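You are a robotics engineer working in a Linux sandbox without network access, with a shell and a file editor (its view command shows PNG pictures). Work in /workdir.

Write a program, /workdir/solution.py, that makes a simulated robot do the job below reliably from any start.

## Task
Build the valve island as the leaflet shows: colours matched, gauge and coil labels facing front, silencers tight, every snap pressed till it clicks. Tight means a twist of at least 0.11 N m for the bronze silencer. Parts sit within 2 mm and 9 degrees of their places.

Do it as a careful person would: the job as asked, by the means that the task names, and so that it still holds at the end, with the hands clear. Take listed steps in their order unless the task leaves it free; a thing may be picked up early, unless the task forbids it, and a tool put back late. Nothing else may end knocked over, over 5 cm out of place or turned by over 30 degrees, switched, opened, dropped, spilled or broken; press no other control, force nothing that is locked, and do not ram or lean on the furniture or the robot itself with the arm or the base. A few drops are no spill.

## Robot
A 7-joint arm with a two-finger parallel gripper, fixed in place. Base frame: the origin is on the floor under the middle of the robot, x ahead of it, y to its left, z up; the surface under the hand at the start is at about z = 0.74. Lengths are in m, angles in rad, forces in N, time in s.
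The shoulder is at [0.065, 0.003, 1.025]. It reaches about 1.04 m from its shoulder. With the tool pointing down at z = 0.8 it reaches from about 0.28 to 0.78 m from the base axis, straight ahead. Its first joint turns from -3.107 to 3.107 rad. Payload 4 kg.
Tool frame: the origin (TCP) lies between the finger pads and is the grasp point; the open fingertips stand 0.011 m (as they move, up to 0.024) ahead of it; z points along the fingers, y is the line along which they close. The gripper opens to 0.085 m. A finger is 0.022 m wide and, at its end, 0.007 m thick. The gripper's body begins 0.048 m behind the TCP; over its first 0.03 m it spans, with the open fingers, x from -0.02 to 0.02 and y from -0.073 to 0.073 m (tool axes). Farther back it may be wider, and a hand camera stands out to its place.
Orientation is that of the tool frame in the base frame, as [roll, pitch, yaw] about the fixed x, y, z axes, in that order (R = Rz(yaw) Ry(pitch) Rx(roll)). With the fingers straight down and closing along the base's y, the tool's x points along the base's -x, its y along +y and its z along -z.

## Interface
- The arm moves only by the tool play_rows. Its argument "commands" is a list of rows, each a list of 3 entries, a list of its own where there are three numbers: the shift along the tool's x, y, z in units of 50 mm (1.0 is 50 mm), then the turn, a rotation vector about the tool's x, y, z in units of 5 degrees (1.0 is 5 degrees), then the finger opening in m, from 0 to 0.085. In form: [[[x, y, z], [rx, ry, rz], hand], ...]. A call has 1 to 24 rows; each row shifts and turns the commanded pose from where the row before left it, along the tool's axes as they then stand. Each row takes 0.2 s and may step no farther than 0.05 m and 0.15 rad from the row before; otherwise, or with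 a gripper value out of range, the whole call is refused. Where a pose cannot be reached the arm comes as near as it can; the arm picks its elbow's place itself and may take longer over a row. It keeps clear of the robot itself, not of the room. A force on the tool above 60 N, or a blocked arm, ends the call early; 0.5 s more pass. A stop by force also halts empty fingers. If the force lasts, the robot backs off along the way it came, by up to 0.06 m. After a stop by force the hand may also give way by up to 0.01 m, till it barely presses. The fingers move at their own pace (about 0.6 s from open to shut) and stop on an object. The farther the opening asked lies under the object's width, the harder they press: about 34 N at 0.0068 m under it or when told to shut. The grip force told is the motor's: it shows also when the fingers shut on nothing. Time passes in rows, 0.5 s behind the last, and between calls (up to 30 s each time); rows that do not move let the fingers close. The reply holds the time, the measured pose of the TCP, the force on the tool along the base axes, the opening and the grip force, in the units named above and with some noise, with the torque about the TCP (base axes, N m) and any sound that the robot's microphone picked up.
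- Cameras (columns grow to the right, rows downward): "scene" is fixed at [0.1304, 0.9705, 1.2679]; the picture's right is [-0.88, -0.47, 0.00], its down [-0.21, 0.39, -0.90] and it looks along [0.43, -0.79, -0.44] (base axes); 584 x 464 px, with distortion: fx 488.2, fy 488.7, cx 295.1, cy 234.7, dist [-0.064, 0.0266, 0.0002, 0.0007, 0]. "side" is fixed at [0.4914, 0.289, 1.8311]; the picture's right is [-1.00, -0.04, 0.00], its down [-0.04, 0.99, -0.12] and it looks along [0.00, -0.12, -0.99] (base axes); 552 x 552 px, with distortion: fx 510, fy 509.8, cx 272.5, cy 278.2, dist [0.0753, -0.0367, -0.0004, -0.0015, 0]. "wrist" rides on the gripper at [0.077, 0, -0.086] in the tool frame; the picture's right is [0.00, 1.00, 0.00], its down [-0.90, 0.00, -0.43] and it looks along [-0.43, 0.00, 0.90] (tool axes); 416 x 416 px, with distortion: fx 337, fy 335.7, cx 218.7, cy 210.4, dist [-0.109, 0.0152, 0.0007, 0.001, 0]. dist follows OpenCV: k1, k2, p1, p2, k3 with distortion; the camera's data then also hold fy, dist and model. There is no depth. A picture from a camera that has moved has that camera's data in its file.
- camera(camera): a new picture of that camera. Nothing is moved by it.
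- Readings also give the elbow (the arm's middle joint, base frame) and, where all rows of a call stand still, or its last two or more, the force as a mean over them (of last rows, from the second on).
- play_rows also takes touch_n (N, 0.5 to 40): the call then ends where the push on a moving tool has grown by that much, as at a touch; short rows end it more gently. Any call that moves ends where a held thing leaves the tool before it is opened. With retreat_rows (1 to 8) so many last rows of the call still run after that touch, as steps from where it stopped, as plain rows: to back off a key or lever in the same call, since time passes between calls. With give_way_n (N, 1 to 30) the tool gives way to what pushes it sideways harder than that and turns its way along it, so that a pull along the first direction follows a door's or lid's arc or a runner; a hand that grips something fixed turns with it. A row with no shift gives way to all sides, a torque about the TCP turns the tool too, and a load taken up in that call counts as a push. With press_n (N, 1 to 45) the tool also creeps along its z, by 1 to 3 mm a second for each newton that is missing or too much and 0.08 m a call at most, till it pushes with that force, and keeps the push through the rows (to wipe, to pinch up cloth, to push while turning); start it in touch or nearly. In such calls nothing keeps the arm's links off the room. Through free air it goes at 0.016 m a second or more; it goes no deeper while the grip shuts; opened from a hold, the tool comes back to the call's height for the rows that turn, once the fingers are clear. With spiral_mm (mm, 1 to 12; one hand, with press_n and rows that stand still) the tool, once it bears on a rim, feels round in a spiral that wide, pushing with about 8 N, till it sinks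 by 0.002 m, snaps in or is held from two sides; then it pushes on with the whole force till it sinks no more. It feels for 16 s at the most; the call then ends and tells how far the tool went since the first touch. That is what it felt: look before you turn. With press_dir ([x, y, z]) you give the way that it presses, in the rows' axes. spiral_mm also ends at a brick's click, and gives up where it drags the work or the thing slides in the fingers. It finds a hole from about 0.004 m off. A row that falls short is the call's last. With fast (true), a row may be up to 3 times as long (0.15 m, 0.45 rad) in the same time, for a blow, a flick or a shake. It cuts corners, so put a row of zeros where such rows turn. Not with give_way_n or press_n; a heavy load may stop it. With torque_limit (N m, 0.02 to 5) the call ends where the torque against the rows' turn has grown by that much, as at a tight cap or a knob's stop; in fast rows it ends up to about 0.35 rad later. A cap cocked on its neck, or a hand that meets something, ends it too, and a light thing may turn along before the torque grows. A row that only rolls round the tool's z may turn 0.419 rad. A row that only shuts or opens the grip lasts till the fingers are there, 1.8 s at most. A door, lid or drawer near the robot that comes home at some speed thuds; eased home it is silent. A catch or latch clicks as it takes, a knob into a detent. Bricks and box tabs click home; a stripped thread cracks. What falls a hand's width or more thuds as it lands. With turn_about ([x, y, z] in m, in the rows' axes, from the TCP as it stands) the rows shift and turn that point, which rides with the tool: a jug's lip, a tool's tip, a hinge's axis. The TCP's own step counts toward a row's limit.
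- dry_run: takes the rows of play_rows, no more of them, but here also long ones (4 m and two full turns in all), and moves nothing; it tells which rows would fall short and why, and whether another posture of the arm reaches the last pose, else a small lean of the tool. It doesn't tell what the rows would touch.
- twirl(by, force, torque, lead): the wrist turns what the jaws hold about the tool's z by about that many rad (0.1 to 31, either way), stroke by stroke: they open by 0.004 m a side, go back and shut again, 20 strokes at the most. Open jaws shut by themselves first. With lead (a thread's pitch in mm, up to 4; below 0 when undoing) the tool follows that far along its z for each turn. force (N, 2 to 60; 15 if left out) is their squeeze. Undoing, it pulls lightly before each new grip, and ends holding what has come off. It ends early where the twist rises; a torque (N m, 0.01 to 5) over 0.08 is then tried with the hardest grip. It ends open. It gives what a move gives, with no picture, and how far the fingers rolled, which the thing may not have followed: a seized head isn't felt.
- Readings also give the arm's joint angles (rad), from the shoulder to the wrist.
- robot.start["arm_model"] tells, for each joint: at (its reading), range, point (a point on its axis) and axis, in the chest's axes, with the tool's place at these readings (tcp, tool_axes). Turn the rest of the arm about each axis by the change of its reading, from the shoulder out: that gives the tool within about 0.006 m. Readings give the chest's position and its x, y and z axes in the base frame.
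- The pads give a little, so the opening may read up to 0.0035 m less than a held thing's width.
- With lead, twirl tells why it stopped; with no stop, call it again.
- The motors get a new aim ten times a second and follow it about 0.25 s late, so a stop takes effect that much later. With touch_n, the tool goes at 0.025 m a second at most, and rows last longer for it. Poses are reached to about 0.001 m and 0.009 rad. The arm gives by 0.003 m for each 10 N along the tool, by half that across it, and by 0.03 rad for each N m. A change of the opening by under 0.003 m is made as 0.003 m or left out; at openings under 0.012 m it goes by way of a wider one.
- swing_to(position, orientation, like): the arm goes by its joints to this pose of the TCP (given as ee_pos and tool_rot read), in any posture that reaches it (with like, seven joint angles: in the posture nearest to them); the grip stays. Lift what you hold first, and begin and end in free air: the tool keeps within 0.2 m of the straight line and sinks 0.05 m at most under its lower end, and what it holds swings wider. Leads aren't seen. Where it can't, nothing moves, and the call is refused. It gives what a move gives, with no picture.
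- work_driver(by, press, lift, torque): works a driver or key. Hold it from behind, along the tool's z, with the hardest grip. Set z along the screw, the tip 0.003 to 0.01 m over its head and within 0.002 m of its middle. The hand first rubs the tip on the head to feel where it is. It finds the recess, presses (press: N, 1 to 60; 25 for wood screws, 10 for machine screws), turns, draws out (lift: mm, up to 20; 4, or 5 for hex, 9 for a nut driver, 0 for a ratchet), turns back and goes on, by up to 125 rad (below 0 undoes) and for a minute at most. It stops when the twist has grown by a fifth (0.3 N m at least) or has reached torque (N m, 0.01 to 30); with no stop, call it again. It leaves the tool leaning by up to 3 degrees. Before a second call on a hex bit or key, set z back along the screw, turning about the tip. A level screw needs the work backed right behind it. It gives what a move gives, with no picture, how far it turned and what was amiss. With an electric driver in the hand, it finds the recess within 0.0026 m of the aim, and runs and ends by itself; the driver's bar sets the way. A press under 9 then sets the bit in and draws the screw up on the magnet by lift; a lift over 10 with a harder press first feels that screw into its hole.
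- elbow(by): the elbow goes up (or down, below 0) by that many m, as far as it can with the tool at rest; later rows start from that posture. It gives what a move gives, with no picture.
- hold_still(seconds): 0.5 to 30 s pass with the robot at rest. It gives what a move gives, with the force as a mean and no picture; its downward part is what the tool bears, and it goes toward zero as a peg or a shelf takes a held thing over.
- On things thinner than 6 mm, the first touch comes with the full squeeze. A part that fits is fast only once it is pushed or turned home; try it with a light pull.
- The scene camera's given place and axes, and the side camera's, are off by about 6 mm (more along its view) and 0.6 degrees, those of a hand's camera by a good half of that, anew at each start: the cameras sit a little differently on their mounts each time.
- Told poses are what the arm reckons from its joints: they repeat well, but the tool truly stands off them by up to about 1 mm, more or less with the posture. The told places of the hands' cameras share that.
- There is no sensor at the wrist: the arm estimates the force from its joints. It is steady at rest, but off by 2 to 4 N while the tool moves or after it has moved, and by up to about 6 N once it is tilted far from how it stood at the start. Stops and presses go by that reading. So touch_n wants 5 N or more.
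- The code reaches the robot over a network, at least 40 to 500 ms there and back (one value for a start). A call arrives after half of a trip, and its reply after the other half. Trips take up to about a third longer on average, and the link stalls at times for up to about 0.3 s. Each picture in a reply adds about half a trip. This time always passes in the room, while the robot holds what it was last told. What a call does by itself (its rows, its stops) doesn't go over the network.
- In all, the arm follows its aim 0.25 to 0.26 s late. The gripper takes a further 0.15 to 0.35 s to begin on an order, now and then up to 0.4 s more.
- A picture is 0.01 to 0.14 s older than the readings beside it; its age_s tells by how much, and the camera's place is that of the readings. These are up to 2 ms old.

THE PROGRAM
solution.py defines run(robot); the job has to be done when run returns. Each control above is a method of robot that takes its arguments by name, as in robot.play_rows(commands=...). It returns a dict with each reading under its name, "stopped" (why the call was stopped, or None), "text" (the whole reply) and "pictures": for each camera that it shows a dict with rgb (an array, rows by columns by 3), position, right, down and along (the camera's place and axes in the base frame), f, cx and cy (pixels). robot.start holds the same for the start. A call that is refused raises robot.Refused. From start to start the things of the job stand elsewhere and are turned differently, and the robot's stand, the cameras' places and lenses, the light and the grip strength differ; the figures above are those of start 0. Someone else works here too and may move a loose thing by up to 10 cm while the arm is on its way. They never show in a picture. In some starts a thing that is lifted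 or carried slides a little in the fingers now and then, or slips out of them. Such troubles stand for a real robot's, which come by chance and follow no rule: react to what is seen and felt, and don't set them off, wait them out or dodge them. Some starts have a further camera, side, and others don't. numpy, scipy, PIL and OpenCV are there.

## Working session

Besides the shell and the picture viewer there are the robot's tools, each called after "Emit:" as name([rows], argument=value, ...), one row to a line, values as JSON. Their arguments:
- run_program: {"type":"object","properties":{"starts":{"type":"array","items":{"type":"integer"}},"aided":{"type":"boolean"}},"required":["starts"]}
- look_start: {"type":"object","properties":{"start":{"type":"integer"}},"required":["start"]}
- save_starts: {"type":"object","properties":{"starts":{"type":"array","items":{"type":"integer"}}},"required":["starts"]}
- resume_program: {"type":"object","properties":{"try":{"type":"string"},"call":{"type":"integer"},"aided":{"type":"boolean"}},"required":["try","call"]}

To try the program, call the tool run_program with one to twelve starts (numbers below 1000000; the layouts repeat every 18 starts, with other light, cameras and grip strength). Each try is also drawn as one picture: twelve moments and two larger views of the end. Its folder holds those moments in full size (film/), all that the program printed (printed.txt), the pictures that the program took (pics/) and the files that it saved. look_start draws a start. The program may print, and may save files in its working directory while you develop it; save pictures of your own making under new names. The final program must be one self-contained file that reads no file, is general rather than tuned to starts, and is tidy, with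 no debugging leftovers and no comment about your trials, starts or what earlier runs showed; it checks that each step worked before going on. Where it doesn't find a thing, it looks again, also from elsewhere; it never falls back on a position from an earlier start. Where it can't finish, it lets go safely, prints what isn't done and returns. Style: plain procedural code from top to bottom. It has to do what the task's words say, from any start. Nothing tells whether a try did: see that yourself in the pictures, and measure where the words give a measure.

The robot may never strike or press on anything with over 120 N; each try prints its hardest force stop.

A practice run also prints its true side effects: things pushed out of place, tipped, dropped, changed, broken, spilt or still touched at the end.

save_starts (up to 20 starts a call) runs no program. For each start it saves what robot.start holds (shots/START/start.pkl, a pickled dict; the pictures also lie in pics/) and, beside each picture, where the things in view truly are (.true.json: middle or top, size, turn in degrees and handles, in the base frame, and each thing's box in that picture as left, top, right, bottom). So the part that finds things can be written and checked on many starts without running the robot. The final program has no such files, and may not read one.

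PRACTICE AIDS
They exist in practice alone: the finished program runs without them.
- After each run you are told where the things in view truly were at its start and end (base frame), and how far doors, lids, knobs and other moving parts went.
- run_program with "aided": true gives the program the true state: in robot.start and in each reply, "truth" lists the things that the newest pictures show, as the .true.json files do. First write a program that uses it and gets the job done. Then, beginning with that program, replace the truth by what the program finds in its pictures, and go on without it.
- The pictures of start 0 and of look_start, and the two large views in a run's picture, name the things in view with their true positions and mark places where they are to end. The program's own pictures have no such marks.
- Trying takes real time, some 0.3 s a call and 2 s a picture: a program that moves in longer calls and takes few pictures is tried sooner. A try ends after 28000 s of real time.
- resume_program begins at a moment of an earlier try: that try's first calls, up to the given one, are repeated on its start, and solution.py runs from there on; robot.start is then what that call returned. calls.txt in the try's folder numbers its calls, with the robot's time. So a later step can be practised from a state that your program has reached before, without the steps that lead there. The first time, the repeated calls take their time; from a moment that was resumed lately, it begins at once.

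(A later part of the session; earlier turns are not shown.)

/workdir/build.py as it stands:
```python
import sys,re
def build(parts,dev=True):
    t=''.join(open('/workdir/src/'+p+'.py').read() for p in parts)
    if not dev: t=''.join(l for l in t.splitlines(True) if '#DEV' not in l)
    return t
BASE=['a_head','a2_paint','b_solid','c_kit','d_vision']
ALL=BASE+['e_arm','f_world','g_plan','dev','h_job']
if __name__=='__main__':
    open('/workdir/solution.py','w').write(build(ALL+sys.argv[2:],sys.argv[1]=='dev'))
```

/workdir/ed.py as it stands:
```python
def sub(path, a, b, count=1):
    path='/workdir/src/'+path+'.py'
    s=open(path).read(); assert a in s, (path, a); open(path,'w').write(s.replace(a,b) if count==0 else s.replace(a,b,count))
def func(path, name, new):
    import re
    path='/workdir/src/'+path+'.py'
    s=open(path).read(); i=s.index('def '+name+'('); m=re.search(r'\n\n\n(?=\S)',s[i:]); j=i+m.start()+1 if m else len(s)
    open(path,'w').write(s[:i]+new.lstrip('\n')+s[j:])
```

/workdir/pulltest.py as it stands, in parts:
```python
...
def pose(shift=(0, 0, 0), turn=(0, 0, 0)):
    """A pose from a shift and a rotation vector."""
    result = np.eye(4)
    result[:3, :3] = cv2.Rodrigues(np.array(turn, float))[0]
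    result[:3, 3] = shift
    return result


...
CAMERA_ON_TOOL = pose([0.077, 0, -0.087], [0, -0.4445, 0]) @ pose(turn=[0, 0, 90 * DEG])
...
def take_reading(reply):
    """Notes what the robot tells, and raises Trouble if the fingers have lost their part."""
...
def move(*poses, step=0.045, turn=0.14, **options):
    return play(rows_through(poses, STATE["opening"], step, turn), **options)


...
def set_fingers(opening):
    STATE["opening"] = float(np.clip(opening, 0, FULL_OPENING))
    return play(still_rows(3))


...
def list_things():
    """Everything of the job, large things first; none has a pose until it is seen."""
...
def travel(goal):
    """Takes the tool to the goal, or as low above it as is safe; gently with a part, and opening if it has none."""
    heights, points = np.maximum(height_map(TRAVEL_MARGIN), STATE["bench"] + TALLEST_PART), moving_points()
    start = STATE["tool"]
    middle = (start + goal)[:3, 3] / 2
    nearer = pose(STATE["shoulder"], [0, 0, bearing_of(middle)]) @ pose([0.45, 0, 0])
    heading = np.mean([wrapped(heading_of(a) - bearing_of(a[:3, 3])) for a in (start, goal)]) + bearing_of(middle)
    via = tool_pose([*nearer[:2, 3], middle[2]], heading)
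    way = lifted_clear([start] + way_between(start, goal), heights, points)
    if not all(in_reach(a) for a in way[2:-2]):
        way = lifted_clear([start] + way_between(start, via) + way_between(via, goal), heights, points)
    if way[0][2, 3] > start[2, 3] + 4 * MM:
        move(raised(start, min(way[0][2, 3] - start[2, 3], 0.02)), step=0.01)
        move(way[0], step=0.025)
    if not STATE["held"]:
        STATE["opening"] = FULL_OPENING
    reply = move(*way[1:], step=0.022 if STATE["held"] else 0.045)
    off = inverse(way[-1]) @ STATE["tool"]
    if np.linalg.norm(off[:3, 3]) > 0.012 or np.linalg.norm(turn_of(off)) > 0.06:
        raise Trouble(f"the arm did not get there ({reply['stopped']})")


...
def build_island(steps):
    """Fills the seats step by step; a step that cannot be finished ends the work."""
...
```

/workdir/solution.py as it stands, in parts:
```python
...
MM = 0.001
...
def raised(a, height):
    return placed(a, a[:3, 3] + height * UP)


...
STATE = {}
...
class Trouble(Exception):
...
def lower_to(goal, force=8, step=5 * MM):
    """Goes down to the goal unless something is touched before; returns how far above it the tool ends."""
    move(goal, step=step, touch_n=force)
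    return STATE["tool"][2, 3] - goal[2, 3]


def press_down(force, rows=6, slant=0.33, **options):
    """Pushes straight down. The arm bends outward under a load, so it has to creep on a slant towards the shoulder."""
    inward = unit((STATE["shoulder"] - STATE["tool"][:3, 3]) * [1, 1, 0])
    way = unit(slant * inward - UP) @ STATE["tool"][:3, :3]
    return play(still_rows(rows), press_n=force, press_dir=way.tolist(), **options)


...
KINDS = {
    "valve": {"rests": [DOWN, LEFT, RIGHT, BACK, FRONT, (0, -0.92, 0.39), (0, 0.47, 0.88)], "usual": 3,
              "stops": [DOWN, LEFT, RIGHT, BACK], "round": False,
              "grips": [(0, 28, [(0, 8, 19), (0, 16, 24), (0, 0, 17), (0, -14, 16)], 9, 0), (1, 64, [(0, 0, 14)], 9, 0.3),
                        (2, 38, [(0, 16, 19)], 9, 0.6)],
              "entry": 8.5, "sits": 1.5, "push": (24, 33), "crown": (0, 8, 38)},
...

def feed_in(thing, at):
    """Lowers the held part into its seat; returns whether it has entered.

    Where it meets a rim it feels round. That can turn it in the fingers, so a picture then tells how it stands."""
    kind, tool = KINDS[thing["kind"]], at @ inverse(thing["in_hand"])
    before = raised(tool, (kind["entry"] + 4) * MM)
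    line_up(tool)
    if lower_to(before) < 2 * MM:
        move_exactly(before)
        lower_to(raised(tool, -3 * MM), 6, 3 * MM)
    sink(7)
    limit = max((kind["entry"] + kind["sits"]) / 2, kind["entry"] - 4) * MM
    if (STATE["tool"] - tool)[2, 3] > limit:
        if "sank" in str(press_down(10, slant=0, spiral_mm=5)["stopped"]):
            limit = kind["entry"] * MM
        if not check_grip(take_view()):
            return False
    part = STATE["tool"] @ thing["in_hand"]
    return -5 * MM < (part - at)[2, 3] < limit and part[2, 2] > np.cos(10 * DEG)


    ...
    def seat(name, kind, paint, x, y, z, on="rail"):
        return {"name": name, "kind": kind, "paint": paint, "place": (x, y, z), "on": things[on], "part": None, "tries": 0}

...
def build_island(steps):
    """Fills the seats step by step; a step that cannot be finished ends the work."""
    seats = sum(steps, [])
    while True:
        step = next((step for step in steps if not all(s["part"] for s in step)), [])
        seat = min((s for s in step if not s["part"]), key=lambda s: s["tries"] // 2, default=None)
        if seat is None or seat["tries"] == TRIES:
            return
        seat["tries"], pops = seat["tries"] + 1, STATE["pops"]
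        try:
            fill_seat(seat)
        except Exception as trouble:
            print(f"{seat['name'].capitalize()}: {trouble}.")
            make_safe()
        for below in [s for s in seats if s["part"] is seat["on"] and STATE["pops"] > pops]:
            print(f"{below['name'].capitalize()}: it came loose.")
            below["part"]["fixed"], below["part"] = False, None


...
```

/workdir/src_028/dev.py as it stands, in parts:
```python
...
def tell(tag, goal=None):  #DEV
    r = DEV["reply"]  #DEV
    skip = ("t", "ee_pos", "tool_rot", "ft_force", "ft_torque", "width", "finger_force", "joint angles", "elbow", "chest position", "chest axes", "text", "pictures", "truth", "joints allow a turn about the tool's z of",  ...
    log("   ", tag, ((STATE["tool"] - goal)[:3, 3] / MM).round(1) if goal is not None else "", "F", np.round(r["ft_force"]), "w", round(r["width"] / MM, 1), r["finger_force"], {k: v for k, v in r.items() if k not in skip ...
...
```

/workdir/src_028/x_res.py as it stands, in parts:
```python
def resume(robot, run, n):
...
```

```bash
cd /workdir && ls runs | tail -40; ls runs/032_start481516 | head -20; grep -h "spiral" runs/0[12]*/log.txt | cut -c1-220 | tail -50
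```

```text
030_start40001
030_start40002
030_start40003
030_start40004
030_start40005
031_start50000
031_start50001
031_start50002
031_start50003
031_start50004
031_start50005
031_start50006
031_start50007
031_start50008
031_start50009
031_start50010
031_start50011
032_start123457
032_start365241
032_start481516
032_start50012
032_start50013
032_start50014
032_start50015
032_start50016
032_start50017
032_start602214
032_start777001
032_start890123
033_start481516
034_start481516
035_start481516
036_start481516
037_start481516
038_start481516
039_start481516
040_start481516
041_start481516
042_start481516
043_start481516
calls.txt
film
film.png
pics
printed.txt
solution.py
[424s v39]     spiral [ 1.7  0.9 -0. ] F [1. 0. 2.] w 24.0 36.1 {'the tool went since the first touch': [0.0021, 0.0007, -0.0349]} stop
[464s v43]     spiral [2.5 1.4 0. ] F [-2. -1.  2.] w 24.0 36.6 {'the tool went since the first touch': [0.0027, 0.001, -0.0348]} stop
[510s v47]     spiral [-2.6 -1.9  0.3] F [-1. -1.  4.] w 16.8 33.8 {'the tool went since the first touch': [-0.0026, -0.0022, -0.0065]} stop
[551s v51]     spiral [ 2.8 -0.5  0.8] F [-2. -1.  2.] w 16.8 31.9 {'the tool went since the first touch': [0.0025, -0.0009, -0.0064]} stop
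[595s v55]     spiral [-1.6  3.1  0.2] F [-1.  0.  1.] w 16.8 32.6 {'the tool went since the first touch': [-0.0022, 0.0029, -0.0065]} stop
[685s v62]     spiral [ 2.7 -0.8  4.8] F [-0.  1.  7.] w 19.5 32.4 {'the tool went since the first touch': [0.0021, -0.0008, -0.003]} 
[864s v67]     spiral [-2.7 -0.6  5.1] F [-2. -2.  3.] w 19.5 32.6 {'the tool went since the first touch': [-0.0029, -0.0011, -0.0027]} stop
[1034s v72]     spiral [-3.2 -3.   1.6] F [-1.  0.  4.] w 40.0 33.9 {'the tool went since the first touch': [-0.0027, -0.0023, -0.0155]} stop
[1174s v83]     spiral [-3.8 -2.7 11.6] F [-2. -2.  3.] w 18.7 34.6 {'the tool went since the first touch': [-0.004, -0.0025, -0.0052]} stop
[506s v44]     spiral [-2.7  2.4  0.5] F [-1.  0.  2.] w 16.6 34.9 {'the tool went since the first touch': [-0.0031, 0.0018, -0.0064]} stop
[653s v57]     spiral [1.9 1.7 5.1] F [-4. -1.  1.] w 19.5 32.1 {'the tool went since the first touch': [0.0016, 0.0014, -0.0026]} stop
[831s v62]     spiral [2.6 2.7 5.1] F [-2. -1.  0.] w 19.8 30.6 {'the tool went since the first touch': [0.0021, 0.0024, -0.0029]} stop
[1000s v67]     spiral [-2.6 -3.4  1.4] F [-0. -1.  3.] w 39.7 29.7 {'the tool went since the first touch': [-0.0029, -0.0032, -0.0155]} stop
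[1097s v75]     spiral [-3.5 -1.7  5.4] F [-3. -0.  3.] w 18.9 33.4 {'the tool went since the first touch': [-0.0037, -0.0013, -0.0119]} stop
[110s v13]     spiral [-2.9  1.5  1.1] F [ 0. -1.  3.] w 64.0 41.0 {'the tool went since the first touch': [-0.0031, 0.0017, -0.0064]} stop
[157s v17]     spiral [ 1.  -3.1  1.1] F [-1.  1.  3.] w 28.1 43.7 {'the tool went since the first touch': [0.0009, -0.0037, -0.0067]} stop
[324s v29]     spiral [ 0.9 -3.4  1.6] F [-0.  2.  1.] w 28.1 39.0 {'the tool went since the first touch': [0.0008, -0.0038, -0.0065]} stop
[484s v42]     spiral [-2.4 -2.8  0.3] F [-1.  1.  2.] w 24.0 38.3 {'the tool went since the first touch': [-0.0034, -0.0032, -0.0347]} stop
[566s v49]     spiral [-3.3  0.2  0.7] F [1. 1. 2.] w 16.8 38.0 {'the tool went since the first touch': [-0.0043, 0.0002, -0.0065]} stop
[652s v56]     spiral [-0.8  2.2  0.4] F [0. 0. 1.] w 16.8 43.0 {'the tool went since the first touch': [-0.0011, 0.0019, -0.0063]} stop
[697s v60]     spiral [1.6 2.8 5.4] F [-1.  1.  1.] w 19.6 38.0 {'the tool went since the first touch': [0.0014, 0.0025, -0.0024]} stop
[885s v66]     spiral [ 3.4 -0.7  5.2] F [1. 2. 2.] w 19.6 37.0 {'the tool went since the first touch': [0.0034, -0.0012, -0.0026]} stop
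[1062s v71]     spiral [-0.4 -3.7  1.8] F [-0.  1.  2.] w 39.6 37.9 {'the tool went since the first touch': [-0.0007, -0.0034, -0.0154]} stop
[1173s v79]     spiral [1.7 3.9 4.2] F [1. 1. 3.] w 18.8 41.7 {'the tool went since the first touch': [0.0021, 0.0037, -0.013]} stop
[220s v19]     spiral [-0.8 -2.9  1.7] F [ 0. -0.  1.] w 64.0 28.0 {'the tool went since the first touch': [-0.0012, -0.0026, -0.0066]} stop
[322s v26]     spiral [2.1 1.3 1.7] F [1. 0. 2.] w 64.0 28.3 {'the tool went since the first touch': [0.002, 0.001, -0.0066]} stop
[513s v38]     spiral [-0.7  1.  21.6] F [2. 1. 0.] w 23.9 27.9 {'the tool went since the first touch': [-0.0009, 0.0013, -0.0134]} stop
[560s v42]     spiral [-2.4 -1.   0.8] F [-0.  1.  1.] w 23.9 26.2 {'the tool went since the first touch': [-0.0018, -0.0011, -0.0334]} stop
[832s v61]     spiral [ 1.3 -3.1  5.3] F [ 2.  0. -0.] w 19.5 25.4 {'the tool went since the first touch': [0.0007, -0.0035, -0.0025]} stop
[1017s v66]     spiral [ 2.7 -1.3  7.1] F [-0.  0.  2.] w 19.5 27.6 {'the tool went since the first touch': [0.0026, -0.0016, -0.0025]} stop
[1205s v71]     spiral [-2.7  2.5  0.9] F [ 0. -1.  2.] w 39.9 25.1 {'the tool went since the first touch': [-0.003, 0.0029, -0.0157]} stop
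[1321s v79]     spiral [-2.  -4.2  4.9] F [2. 1. 2.] w 18.9 24.7 {'the tool went since the first touch': [-0.0017, -0.0042, -0.0113]} stop
[102s v13]     spiral [-4.1  0.3  1.3] F [ 0. -1.  1.] w 28.1 42.4 {'the tool went since the first touch': [-0.0047, 0.0001, -0.0067]} stop
[146s v17]     spiral [2.1 0.4 1.2] F [ 0. -0.  1.] w 28.1 42.8 {'the tool went since the first touch': [0.0014, 0.0007, -0.0064]} stop
[261s v26]     spiral [0.3 1.7 1.3] F [0. 0. 2.] w 63.9 42.4 {'the tool went since the first touch': [-0.0002, 0.0019, -0.0066]} stop
[307s v30]     spiral [-1.1  3.9  1.6] F [ 0. -0.  1.] w 28.1 41.1 {'the tool went since the first touch': [-0.0012, 0.0041, -0.0068]} stop
[348s v34]     spiral [-2.4 -1.2  0.6] F [-1. -1.  1.] w 23.9 38.4 {'the tool went since the first touch': [-0.0017, -0.0009, -0.0335]} stop
[418s v41]     spiral [-0.8 -2.6  0.8] F [ 1. -1.  0.] w 36.1 39.8 {'the tool went since the first touch': [-0.0011, -0.0024, -0.0348]} stop
[562s v54]     spiral [-3.2 -0.9  0.5] F [ 1. -1.  0.] w 16.8 41.0 {'the tool went since the first touch': [-0.004, -0.0008, -0.0064]} stop
[602s v58]     spiral [ 2.7 -1.   0.3] F [ 1. -1.  2.] w 16.8 37.8 {'the tool went since the first touch': [0.0024, -0.0012, -0.0064]} stop
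[972s v70]     spiral [-2.9 -2.5  1.3] F [ 0. -1.  3.] w 40.0 37.5 {'the tool went since the first touch': [-0.0032, -0.0027, -0.0154]} stop
[1104s v80]     spiral [0.1 4.  4.9] F [ 0. -1.  4.] w 18.9 36.5 {'the tool went since the first touch': [0.0001, 0.0042, -0.0116]} stop
[102s v13]     spiral [-1.3  1.1  1.2] F [-0.  2.  2.] w 28.1 36.0 {'the tool went since the first touch': [-0.0011, 0.0007, -0.0048]} stop
[180s v20]     spiral [-0.7  2.2  1.4] F [-1.  2.  1.] w 64.1 39.5 {'the tool went since the first touch': [-0.001, 0.0009, -0.005]} stop
[273s v27]     spiral [-1.1 -1.2  1.7] F [-0.  1.  1.] w 28.1 40.5 {'the tool went since the first touch': [-0.0016, -0.0015, -0.004]} stop
[767s v67]     spiral [-3.2  0.  -0.1] F [-1.  1.  0.] w 36.0 36.8 {'the tool went since the first touch': [-0.0032, -0.0005, -0.0348]} stop
[867s v76]     spiral [ 1.5 -1.9 -0.8] F [0. 0. 1.] w 16.7 37.2 {'the tool went since the first touch': [0.0004, -0.0023, -0.0063]} stop
[906s v80]     spiral [-2.3 -0.6  0.3] F [ 1. -1.  3.] w 16.7 35.9 {'the tool went since the first touch': [-0.0034, -0.0004, -0.0064]} stop
[1315s v95]     spiral [ 1.7 -1.   1.1] F [-2.  2.  2.] w 39.6 34.6 {'the tool went since the first touch': [0.0011, -0.0013, -0.0156]} stop
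[1421s v103]     spiral [-2.1  2.5  2.3] F [-2.  3.  3.] w 18.7 38.1 {'the tool went since the first touch': [-0.002, 0.0024, -0.0123]} stop
```

```bash
cd /workdir && cp -r src src_031 && python - <<'E'
from ed import *
sub('h_job','''        if "sank" in str(press_down(10, slant=0, spiral_mm=5)["stopped"]):
            limit = kind["entry"] * MM
        tell("spiral", tool)  #DEV
''','''        if feel_round():
            limit = kind["entry"] * MM
        tell("spiral", tool)  #DEV
''')
sub('h_job','''def feed_in(thing, at):
''','''def feel_round():
    """Feels for the hole with the held part; returns whether it sank.

    A search that runs out leaves the arm aiming to one side, and a stop by touch brings its aim back to the tool."""
    stopped = press_down(10, slant=0, spiral_mm=5)["stopped"]
    if not stopped:
        lower_to(raised(STATE["tool"], -12 * MM), 5, 1 * MM)
        tell("resync")  #DEV
    return "sank" in str(stopped)


def feed_in(thing, at):
''')
sub('h_job','''        for below in [s for s in seats if s["part"] is seat["on"] and STATE["pops"] > pops]:
            print(f"{below['name'].capitalize()}: it came loose.")
            below["part"]["fixed"], below["part"] = False, None
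''','''        for touched in [s for s in seats if s["part"] and (s is seat or s["part"] is seat["on"])]:
            if STATE["pops"] > pops and KINDS[touched["kind"]]["push"]:
                print(f"{touched['name'].capitalize()}: it may have come loose.")
                touched["part"]["fixed"], touched["part"] = False, None
''')
E
python build.py dev; sed -n 214,226p runs/032_start481516/calls.txt; cat runs/043_start481516/solution.py | tail -40; ls runs/043_start481516
```

```text
214 402.0 s play_rows
215 404.0 s play_rows
216 405.8 s play_rows
217 407.5 s play_rows
218 424.4 s play_rows
219 425.7 s hold_still
220 425.9 s camera
221 428.4 s play_rows
222 429.7 s play_rows
223 431.9 s play_rows
224 433.4 s play_rows
225 434.3 s play_rows
226 435.9 s play_rows
        if seat is None or seat["tries"] == TRIES:
            return
        seat["tries"], pops = seat["tries"] + 1, STATE["pops"]
        try:
            fill_seat(seat)
        except Exception as trouble:
            print(f"{seat['name'].capitalize()}: {trouble}.")
            make_safe()
        for below in [s for s in seats if s["part"] is seat["on"] and STATE["pops"] > pops]:
            print(f"{below['name'].capitalize()}: it came loose.")
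            below["part"]["fixed"], below["part"] = False, None


def run(robot):
    STATE.update(robot=robot, opening=FULL_OPENING, camera=CAMERA_ON_TOOL, bench=NOMINAL_BENCH, edge=0,
                 things=list_things(), held=None, clicks=0, pops=0, pictures=0)
    take_reading(robot.start)
    measure_arm(robot.start)
    steps = leaflet_steps()
    try:
        survey()
        build_island(steps)
        move(raised(STATE["tool"], 0.08))
    except Exception as trouble:
        print(f"Stopped: {trouble}.")
        make_safe()
    undone = [seat["name"] for seat in sum(steps, []) if not seat["part"]]
    print(f"Not done: {', '.join(undone)}." if undone else "The valve island is built.")


def show(tag, r):
    print(tag, {k: r.get(k) for k in ("t", "ee_pos", "tool_rot", "ft_force", "width", "heard", "stopped")})
def run(robot):
    STATE.update(robot=robot, opening=0.018, camera=CAMERA_ON_TOOL, bench=0.74, edge=0, things=list_things(), held=None, clicks=0, pops=0, pictures=0)
    take_reading(robot.start); STATE["shoulder"] = np.array([0.065, 0.003, 1.025])
    show("touch", move(raised(STATE["tool"], -4 * MM), step=1 * MM, touch_n=5))
    show("press", press_down(24))
    show("ease", press_down(2, 3))
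    show("open", set_fingers(0.04))
    show("lift", move(raised(STATE["tool"], 0.02), step=0.01))
calls.txt
film
film.png
printed.txt
solution.py
```

```bash
cd /workdir && cat src/x_miss.py; cat > src/x_nores.py <<'E'


def feel_round():
    return "sank" in str(press_down(10, slant=0, spiral_mm=5)["stopped"])
E
python build.py dev x_nores; grep -c . solution.py; grep "spiral" runs/*/log.txt | grep -v "stop$" | cut -c1-200
```

```text
_aim_at, _take_hold = aim_at, take_hold
def rng():
    if "rng" not in DEV:
        DEV["rng"] = np.random.default_rng(int(STATE["robot"].start["pictures"]["wrist"]["rgb"].sum())); DEV["missed"] = set()
    return DEV["rng"]
def aim_at(seat, at, view):
    r, at = rng(), _aim_at(seat, at, view)
    if seat["name"] not in DEV["missed"] and (r.random() < 0.5 or seat["kind"] in ("fitting", "gauge")):
        a = r.uniform(0, 6.3); d = r.uniform(2.0, 3.5) * MM * np.array([np.cos(a), np.sin(a), 0])
        log("MISS", seat["name"], d / MM); at = pose(d) @ at
    DEV["missed"].add(seat["name"])
    return at
def take_hold(thing, plan):
    _take_hold(thing, plan)
    r = rng()
    if thing["kind"] == "fitting" and "dropped" not in DEV and abs(plan["from"][2, 2]) < 0.2:
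        maps = [height_map(m, thing) for _, m, _ in FITS]
        for _ in range(300):
            to = on_rail(r.uniform(122, 150), r.uniform(-25, 25), RAIL_TOP + 3)[:3, 3]
            foot = np.array([*carry_points(plan["from"], thing["shape"]["middle"])[:2], STATE["bench"]])
            at = pose(to, [0, 0, r.uniform(0, 6.3)]) @ pose(-foot) @ plan["from"]
            if np.isfinite(tool_cost(at @ plan["grasp"], plan["width"], maps)[0]) and headroom(maps[0], at, thing["shape"]["corners"]) > 0: break
        else: return
        DEV["dropped"] = True
        travel(at @ plan["grasp"]); line_up(at @ plan["grasp"]); lower_to(at @ plan["grasp"])
        log("DROP", thing["name"], carry_points(inverse(on_rail(0, 0, 0)) @ at, thing["shape"]["middle"]) / MM)
        o = STATE["opening"]; STATE["opening"] = 0.03; play(still_rows(3)); move(raised(STATE["tool"], 0.03), step=0.01); STATE["opening"] = o; play(still_rows(4))
1594
runs/008_start9/log.txt:[85s v2]     spiral [-0.3  0.1 -0.1] [ 0.3 -0.9 -0.4] 0.0279 stopped in row 6: it sank and bears again, or is held from two sides;  {'the tool went since the first touch': [-0.
runs/008_start9/log.txt:[162s v4]     spiral [-0.7  0.7 -0.3] [ 0.3 -0.7  1.2] 0.024 stopped in row 6: it sank and bears again, or is held from two sides;  {'the tool went since the first touch': [-0.
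runs/008_start9/log.txt:[237s v6]     spiral [0.1 0.4 0.3] [2.7 0.8 0.4] 0.0167 stopped in row 6: it sank and bears again, or is held from two sides;  {'the tool went since the first touch': [-0.0046,
runs/008_start9/log.txt:[367s v10]     spiral [-0.4  0.7  0.8] [0.7 0.1 1.5] 0.0396 stopped in row 6: it sank and bears again, or is held from two sides;  {'the tool went since the first touch': [-0.0
runs/010_start2/log.txt:[1052s v69]     spiral [-0.8 -2.8  4.7] F [12.  4.  9.] w 18.8 40.0 {'the tool went since the first touch': [-0.0011, -0.0022, -0.0023]} 
runs/012_start33/log.txt:[554s v41]     spiral [-1.1 -1.6  0.5] F [ 4. 11.  7.] w 36.1 27.2 {'the tool went since the first touch': [-0.0011, -0.0012, 0.0]} 
runs/017_start78/log.txt:[776s v59]     spiral [-1.9 -5.   6.6] F [ 2. -2.  6.] w 16.8 26.2 {'the tool went since the first touch': [-0.0027, -0.0053, -0.0001]} 
runs/017_start78/log.txt:[805s v60]     spiral [-2.  -4.5  6.6] F [ 1. -2.  7.] w 16.8 25.8 {'the tool went since the first touch': [-0.0029, -0.0053, -0.0001]} 
runs/017_start78/log.txt:[837s v61]     spiral [-2.1 -5.   6.6] F [ 1. -0.  9.] w 16.8 25.7 {'the tool went since the first touch': [-0.0025, -0.0056, 0.0]} 
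runs/017_start78/log.txt:[1047s v75]     spiral [-2.7 -5.4  8. ] F [ 3. -1.  9.] w 16.8 24.7 {'the tool went since the first touch': [-0.0028, -0.0057, -0.0002]} 
runs/017_start78/log.txt:[1077s v76]     spiral [-1.5 -5.   8.1] F [ 3. -1.  8.] w 16.8 25.0 {'the tool went since the first touch': [-0.0024, -0.0054, -0.0001]} 
runs/017_start78/log.txt:[1109s v77]     spiral [-1.1 -4.9  8.1] F [ 2. -1.  8.] w 16.8 25.8 {'the tool went since the first touch': [-0.0024, -0.0057, -0.0001]} 
runs/017_start78/log.txt:[1175s v80]     spiral [ 6.4 -1.7  6.5] F [0. 4. 7.] w 16.8 25.0 {'the tool went since the first touch': [0.0054, -0.0023, -0.0001]} 
runs/017_start78/log.txt:[1207s v81]     spiral [-1.6 -5.1  6.4] F [ 3. -1.  9.] w 16.8 24.8 {'the tool went since the first touch': [-0.002, -0.0056, -0.0002]} 
runs/017_start78/log.txt:[1238s v82]     spiral [-1.5 -5.1  6.5] F [ 3. -1.  8.] w 16.8 25.0 {'the tool went since the first touch': [-0.0023, -0.0056, -0.0001]} 
runs/017_start78/log.txt:[1302s v85]     spiral [-1.5 -4.3  6.7] F [ 1. -2.  8.] w 16.5 25.3 {'the tool went since the first touch': [-0.0025, -0.0051, -0.0002]} 
runs/017_start78/log.txt:[1336s v86]     spiral [-1.8 -6.2  6.6] F [ 3. -2.  8.] w 16.5 24.2 {'the tool went since the first touch': [-0.0022, -0.0059, -0.0003]} 
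runs/017_start78/log.txt:[1364s v87]     spiral [ 6.4 -2.2  6.8] F [0. 4. 9.] w 16.0 24.3 {'the tool went since the first touch': [0.0051, -0.0022, 0.0]} 
runs/021_start1009/log.txt:[302s v28]     spiral [-0.4 -0.5  1.2] F [-1.  4. 12.] w 28.0 32.9 {'the tool went since the first touch': [-0.0004, -0.0008, -0.0048]} 
runs/025_start20015/log.txt:[1272s v78]     spiral [-9.  -1.4 15.2] F [-0. -8.  9.] w 18.9 30.2 {'the tool went since the first touch': [-0.0093, -0.0013, -0.0023]} 
runs/025_start20015/log.txt:[1313s v80]     spiral [-2.5 -3.1 14.8] F [ 2. -5.  8.] w 18.9 31.2 {'the tool went since the first touch': [-0.0023, -0.003, -0.0026]} 
runs/026_start20002/log.txt:[1181s v81]     spiral [-6.2 -2.5 14.9] F [4. 0. 9.] w 18.8 33.8 {'the tool went since the first touch': [-0.0062, -0.0024, -0.0024]} 
runs/026_start20010/log.txt:[1069s v76]     spiral [ 2.1 -0.4  1.7] F [-1. -1.  7.] w 19.5 27.5 {'the tool went since the first touch': [0.0017, -0.0004, -0.0053]} 
runs/027_start20003/log.txt:[685s v62]     spiral [ 2.7 -0.8  4.8] F [-0.  1.  7.] w 19.5 32.4 {'the tool went since the first touch': [0.0021, -0.0008, -0.003]} 
```

Emit:
run_program(starts=[481516])

```text
start 481516: the program ran to its end; ended at 1279 s after 610 calls; force stops 0; side effects: none; picture: runs/044_start481516/film.png
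truly, at the start (base frame, m): black solenoid coil middle [0.451, 0.523, 0.754], turned 2.0 degrees; black solenoid coil middle [0.382, 0.35, 0.754], turned -121.0 degrees; black solenoid coil middle [0.409, -0.005, 0.754], turned -99.0 degrees; black solenoid coil middle [0.531, -0.057, 0.754], turned -122.0 degrees; red clamp valve middle [0.72, 0.527, 0.769], turned -85.0 degrees; red coil cap middle [0.409, 0.476, 0.747], turned 143.0 degrees; yellow clamp valve middle [0.6, 0.439, 0.769], turned -96.0 degrees; yellow coil cap middle [0.642, 0.578, 0.747], turned 101.0 degrees; green clamp valve middle [0.612, -0.027, 0.754], turned 101.0 degrees; green coil cap middle [0.488, 0.191, 0.747], turned -129.0 degrees; blue clamp valve middle [0.613, -0.129, 0.754], turned 7.0 degrees; blue coil cap middle [0.398, 0.301, 0.747], turned -119.0 degrees; black blanking plate middle [0.3, -0.053, 0.748], turned -131.0 degrees; bronze silencer middle [0.715, 0.43, 0.78], turned -90.0 degrees; bronze silencer middle [0.715, 0.37, 0.78], turned -90.0 degrees; pressure gauge middle [0.715, -0.03, 0.781], turned -90.0 degrees
truly, at the end (base frame, m): black solenoid coil middle [0.566, 0.108, 0.808], turned -90.0 degrees; black solenoid coil middle [0.567, 0.292, 0.808], turned -90.0 degrees; black solenoid coil middle [0.566, 0.246, 0.808], turned -90.0 degrees; black solenoid coil middle [0.566, 0.2, 0.808], turned -90.0 degrees; red clamp valve middle [0.585, 0.292, 0.8], turned -91.0 degrees; red coil cap middle [0.571, 0.292, 0.829], turned 128.0 degrees; yellow clamp valve middle [0.585, 0.246, 0.8], turned -90.0 degrees; yellow coil cap middle [0.571, 0.246, 0.829], turned 133.0 degrees; green clamp valve middle [0.585, 0.2, 0.8], turned -90.0 degrees; green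 coil cap middle [0.571, 0.2, 0.829], turned -141.0 degrees; blue clamp valve middle [0.585, 0.108, 0.8], turned -90.0 degrees; blue coil cap middle [0.571, 0.108, 0.829], turned -149.0 degrees; black blanking plate middle [0.585, 0.154, 0.779], turned -90.0 degrees; bronze silencer middle [0.563, 0.346, 0.787], turned -56.0 degrees; bronze silencer middle [0.609, 0.346, 0.787], turned -92.0 degrees; pressure gauge middle [0.607, 0.054, 0.787], turned -89.0 degrees
The valve island is built.
```

```bash
cd /workdir && grep -n "spiral\|pop\|TROUBLE\|pull" runs/044_start481516/log.txt | cut -c1-200; sed -n '/== blue valve/,/== coil/p' runs/044_start481516/log.txt | cut -c1-200 | head -40
```

```text
288:[1187s v69]     spiral [-5.   8.8 14.5] F [1. 0. 8.] w 18.7 31.8 {'the tool went since the first touch': [-0.005, 0.0089, -0.0025]} 
291:[1192s v70]     pull [0.1 0.4 9.4] F [-1.  2. -2.] w 18.7 31.6  
[290s v26] == blue valve
[290s v26]   plan blue valve [ 0.6128 -0.1287  0.7547] cost 11.9 w64 tip [-9.  0. 14.] h9 l0 o76 -> (array([ 0.5 , -0.15,  0.75]), array([1., 0., 0.])) h90 l-0 o76
[297s v27]   plan blue valve [ 0.6131 -0.129   0.7547] cost 11.7 w64 tip [-9.  0. 14.] h10 l0 o76 -> (array([ 0.5 , -0.15,  0.75]), array([1., 0., 0.])) h90 l-0 o76
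[305s v27]     down [-0.3  1.1 -0.3] F [-0.  0.  1.] w 76.5 0.0  
[307s v27]     shut [-0.4  1.1 -0.3] F [ 0. -0.  2.] w 64.0 32.6  
[314s v28]   grip 1.44 [-0.3  0.1 -0.1] [0.1 0.2 0. ] w 0.064 [ 1.44  1.35  0.52  0.47 -0.36  1.23  0.46]
[323s v28]     set down [0.7 0.3 0.3] F [0. 2. 5.] w 64.0 32.4  
[324s v28]     eased  F [1. 2. 1.] w 64.0 32.9  
[326s v28]   plan blue valve [ 0.5049 -0.1798  0.7547] cost 6.9 w64 tip [-1.  0. 11.] h90 l60 o76 -> home h-90 l-30 o76
[334s v29]   plan blue valve [ 0.5055 -0.1802  0.7547] cost 6.8 w64 tip [-1.  0. 11.] h91 l60 o76 -> home h-90 l-30 o76
[342s v29]     down [-0.3 -0.3 -0.4] F [ 1.  1. -0.] w 76.5 0.1  
[344s v29]     shut [ 0.  -0.7 -0.1] F [ 1. -0.  1.] w 64.0 31.9  
[355s v30]   grip 1.14 [-0.3  0.  -0.1] [-0.3  0.2  0.3] w 0.064 [ 1.14  1.06  0.39  0.21 -0.5   0.98  0.24]
[355s v30]   aim 0.84 [-0.321  -0.4436 -0.0019]
[360s v30]     before [ 0.3  0.  13. ] F [ 2.  1. -1.] w 64.0 31.7  
[362s v30]     touch [0.6 0.2 1.9] F [-1.  0.  2.] w 64.0 31.5  stop
[364s v30]     bears [0.6 0.2 1.8] F [-3.  0.  7.] w 64.0 32.1  
[364s v30]   fed [0.5 0.3 1.8] tilt 0.1 limit 5.0
[366s v30]    . snap  w 0.064 [0.5849, 0.1, 0.7988]
[366s v30]     press 24  F [ 2. -0. 23.] w 64.0 31.8  
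[367s v30]     eased  F [ 1. -0.  3.] w 64.0 32.2  
[374s v31]   check e/c/s 0.89 0.94 1.00 [0.  0.  0.1] [-0.6 -0.2  0.4]
[374s v31] == coil on the red valve
```

```bash
cd /workdir && cat > src/x_t1.py <<'E'
def run(robot):
    steps = resume(robot, "044_start481516", 31)
    STATE["edge"] = 0.2
    STATE["opening"] = 0.04
    build_island(steps[:1])
    print([(s["name"], bool(s["part"])) for s in steps[0]])
E
python build.py dev x_res x_t1
```

```text
(no output)
```

Emit:
resume_program(try="032_start481516", call=226)

```text
start 481516: the program ran to its end; ended at 476 s after 28 calls; force stops 0; side effects: none; picture: runs/045_start481516/film.png
truly, at the start (base frame, m): black solenoid coil middle [0.451, 0.523, 0.754], turned 2.0 degrees; black solenoid coil middle [0.382, 0.35, 0.754], turned -121.0 degrees; black solenoid coil middle [0.409, -0.005, 0.754], turned -99.0 degrees; black solenoid coil middle [0.531, -0.057, 0.754], turned -122.0 degrees; red clamp valve middle [0.72, 0.527, 0.769], turned -85.0 degrees; red coil cap middle [0.409, 0.476, 0.747], turned 143.0 degrees; yellow clamp valve middle [0.6, 0.439, 0.769], turned -96.0 degrees; yellow coil cap middle [0.642, 0.578, 0.747], turned 101.0 degrees; green clamp valve middle [0.612, -0.027, 0.754], turned 101.0 degrees; green coil cap middle [0.488, 0.191, 0.747], turned -129.0 degrees; blue clamp valve middle [0.613, -0.129, 0.754], turned 7.0 degrees; blue coil cap middle [0.398, 0.301, 0.747], turned -119.0 degrees; black blanking plate middle [0.3, -0.053, 0.748], turned -131.0 degrees; bronze silencer middle [0.715, 0.43, 0.78], turned -90.0 degrees; bronze silencer middle [0.715, 0.37, 0.78], turned -90.0 degrees; pressure gauge middle [0.715, -0.03, 0.781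], turned -90.0 degrees
truly, at the end (base frame, m): black solenoid coil middle [0.451, 0.523, 0.754], turned 2.0 degrees; black solenoid coil middle [0.382, 0.35, 0.754], turned -121.0 degrees; black solenoid coil middle [0.409, -0.005, 0.754], turned -99.0 degrees; black solenoid coil middle [0.531, -0.057, 0.754], turned -122.0 degrees; red clamp valve middle [0.585, 0.292, 0.8], turned -90.0 degrees; red coil cap middle [0.409, 0.476, 0.747], turned 143.0 degrees; yellow clamp valve middle [0.585, 0.246, 0.8], turned -90.0 degrees; yellow coil cap middle [0.642, 0.578, 0.747], turned 101.0 degrees; green clamp valve middle [0.585, 0.2, 0.8], turned -90.0 degrees; green coil cap middle [0.488, 0.191, 0.747], turned -129.0 degrees; blue clamp valve middle [0.585, 0.108, 0.8], turned -90.0 degrees; blue coil cap middle [0.398, 0.301, 0.747], turned -119.0 degrees; black blanking plate middle [0.585, 0.154, 0.779], turned -90.0 degrees; bronze silencer middle [0.715, 0.43, 0.78], turned -90.0 degrees; bronze silencer middle [0.715, 0.37, 0.78], turned -90.0 degrees; pressure gauge middle [0.715, -0.03, 0.781], turned -90.0 degrees
[('blanking plate', True), ('red valve', True), ('yellow valve', True), ('green valve', True), ('blue valve', True)]
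```

```bash
cd /workdir && cut -c1-200 runs/045_start481516/log.txt; cat > src/x_t2.py <<'E'


def show(tag, r):
    print(tag, {k: r.get(k) for k in ("t", "ee_pos", "ft_force", "width", "heard", "stopped")})
def run(robot):
    STATE.update(robot=robot, opening=0.018, camera=CAMERA_ON_TOOL, bench=0.74, edge=0, things=list_things(), held=None, clicks=0, pops=0, pictures=0)
    take_reading(robot.start); STATE["shoulder"] = np.array([0.065, 0.003, 1.025])
    show("start", robot.start)
    lower_to(raised(STATE["tool"], -12 * MM), 5, 1 * MM)
    show("touch", DEV["reply"])
    show("press", press_down(24))
    show("ease", press_down(2, 3))
    show("open", set_fingers(0.04))
    show("lift", move(raised(STATE["tool"], 0.02), step=0.01))
E
python build.py dev x_t2
```

```text
[436s v31] == blue valve
[436s v31]   plan blue valve [0.585  0.108  0.8003] cost 0.6 w28 tip [ 0. 16. 18.] h0 l-0 o40 -> home h0 l-0 o40
[440s v32]   plan blue valve [0.584  0.1078 0.8003] cost 0.6 w28 tip [ 0. 16. 18.] h1 l-0 o40 -> home h0 l-0 o40
[445s v32]     down [-0.6  0.1  0.2] F [ 1.  0. -1.] w 39.5 0.1  
[446s v32]     shut [-0.9 -0.2  0.2] F [ 1. -1. -0.] w 28.0 33.7  
[448s v32]     pull [ 0.8 -0.1  9.9] F [-0.  1. -2.] w 28.0 33.4  
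[453s v33]   grip 1.28 [-0.4  0.  -0.6] [-0.2  0.1  0.2] w 0.028 [1.28 1.25 1.24 0.22 0.08 1.14 0.34]
[453s v33]   aim 0.74 [-0.2442  0.2589 -0.    ]
[461s v33]     before [-0.2 -0.8 12.1] F [ 0.  1. -1.] w 28.0 34.1  
[463s v33]     touch [-0.2 -0.3  0.7] F [-2.  1.  1.] w 28.0 34.3  stop
[465s v33]     bears [-0.2 -0.1  0.5] F [-3.  0.  6.] w 28.0 33.5  
[465s v33]   fed [-0.3 -0.3  0.5] tilt 0.2 limit 5.0
[467s v33]    . snap  w 0.028 [0.5997, 0.1081, 0.8113]
[467s v33]     press 24  F [-0. -2. 24.] w 28.0 34.1  
[468s v33]     eased  F [-3. -2.  4.] w 28.0 33.3  
[476s v34]   check e/c/s 0.87 0.93 1.00 [-0.5  0.1 -0.1] [ 0.2 -0.7  0.3]
```

Emit:
resume_program(try="032_start481516", call=218)

```text
start 481516: the program ran to its end; ended at 433 s after 5 calls; force stops 0; side effects: none; picture: runs/046_start481516/film.png
truly, at the start (base frame, m): black solenoid coil middle [0.451, 0.523, 0.754], turned 2.0 degrees; black solenoid coil middle [0.382, 0.35, 0.754], turned -121.0 degrees; black solenoid coil middle [0.409, -0.005, 0.754], turned -99.0 degrees; black solenoid coil middle [0.531, -0.057, 0.754], turned -122.0 degrees; red clamp valve middle [0.72, 0.527, 0.769], turned -85.0 degrees; red coil cap middle [0.409, 0.476, 0.747], turned 143.0 degrees; yellow clamp valve middle [0.6, 0.439, 0.769], turned -96.0 degrees; yellow coil cap middle [0.642, 0.578, 0.747], turned 101.0 degrees; green clamp valve middle [0.612, -0.027, 0.754], turned 101.0 degrees; green coil cap middle [0.488, 0.191, 0.747], turned -129.0 degrees; blue clamp valve middle [0.613, -0.129, 0.754], turned 7.0 degrees; blue coil cap middle [0.398, 0.301, 0.747], turned -119.0 degrees; black blanking plate middle [0.3, -0.053, 0.748], turned -131.0 degrees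; bronze silencer middle [0.715, 0.43, 0.78], turned -90.0 degrees; bronze silencer middle [0.715, 0.37, 0.78], turned -90.0 degrees; pressure gauge middle [0.715, -0.03, 0.781], turned -90.0 degrees
truly, at the end (base frame, m): black solenoid coil middle [0.451, 0.523, 0.754], turned 2.0 degrees; black solenoid coil middle [0.382, 0.35, 0.754], turned -121.0 degrees; black solenoid coil middle [0.409, -0.005, 0.754], turned -99.0 degrees; black solenoid coil middle [0.531, -0.057, 0.754], turned -122.0 degrees; red clamp valve middle [0.585, 0.292, 0.8], turned -90.0 degrees; red coil cap middle [0.409, 0.476, 0.747], turned 143.0 degrees; yellow clamp valve middle [0.585, 0.246, 0.8], turned -90.0 degrees; yellow coil cap middle [0.642, 0.578, 0.747], turned 101.0 degrees; green clamp valve middle [0.585, 0.2, 0.8], turned -90.0 degrees; green coil cap middle [0.488, 0.191, 0.747], turned -129.0 degrees; blue clamp valve middle [0.585, 0.108, 0.8], turned -91.0 degrees; blue coil cap middle [0.398, 0.301, 0.747], turned -119.0 degrees; black blanking plate middle [0.585, 0.154, 0.779], turned -90.0 degrees; bronze silencer middle [0.715, 0.43, 0.78], turned -90.0 degrees; bronze silencer middle [0.715, 0.37, 0.78], turned -90.0 degrees; pressure gauge middle [0.715, -0.03, 0.781], turned -90.0 degrees
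start {'t': 424.4, 'ee_pos': [0.6016, 0.1068, 0.8127], 'ft_force': [0.0, 8.4, 5.9], 'width': 0.028, 'heard': None, 'stopped': None}
touch {'t': 426.5, 'ee_pos': [0.6016, 0.1069, 0.8129], 'ft_force': [0.4, 1.0, 0.4], 'width': 0.028, 'heard': None, 'stopped': "stopped in row 5: the force on the tool changed by as much as was asked; the commanded pose now lies on the row's line, as far along as the tool got"}
press {'t': 428.5, 'ee_pos': [0.6009, 0.1073, 0.8117], 'ft_force': [1.6, 1.3, 22.0], 'width': 0.028, 'heard': 'snap', 'stopped': None}
ease {'t': 429.8, 'ee_pos': [0.6009, 0.1073, 0.8117], 'ft_force': [-0.1, 2.2, 2.7], 'width': 0.028, 'heard': None, 'stopped': None}
open {'t': 431.9, 'ee_pos': [0.6008, 0.1074, 0.8117], 'ft_force': [0.6, 0.2, -0.8], 'width': 0.0405, 'heard': None, 'stopped': None}
lift {'t': 433.2, 'ee_pos': [0.6011, 0.1064, 0.8299], 'ft_force': [0.5, 0.9, -1.4], 'width': 0.0405, 'heard': None, 'stopped': None}
```

```bash
cd /workdir && python - <<'E'
from ed import *
sub('g_plan','''        move(raised(start, min(way[0][2, 3] - start[2, 3], 0.02)), step=0.01)
''','''        move(raised(start, min(way[0][2, 3] - start[2, 3], 0.02)), step=0.01)
        if np.linalg.norm((STATE["tool"] - start)[:2, 3]) > 2 * MM: tell("JUMP", start)  #DEV
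''')
E
cat > src/x_miss2.py <<'E'


_aim_at = aim_at
def rng():
    if "rng" not in DEV:
        DEV["rng"] = np.random.default_rng(int(STATE["robot"].start["pictures"]["wrist"]["rgb"].sum())); DEV["missed"] = set()
    return DEV["rng"]
def aim_at(seat, at, view):
    r, at = rng(), _aim_at(seat, at, view)
    if seat["name"] not in DEV["missed"]:
        a = r.uniform(0, 6.3); d = r.uniform(1.0, 3.0) * MM * np.array([np.cos(a), np.sin(a), 0])
        log("MISS", seat["name"], d / MM); at = pose(d) @ at
    DEV["missed"].add(seat["name"])
    return at
E
python build.py dev x_miss2
```

```text
(no output)
```

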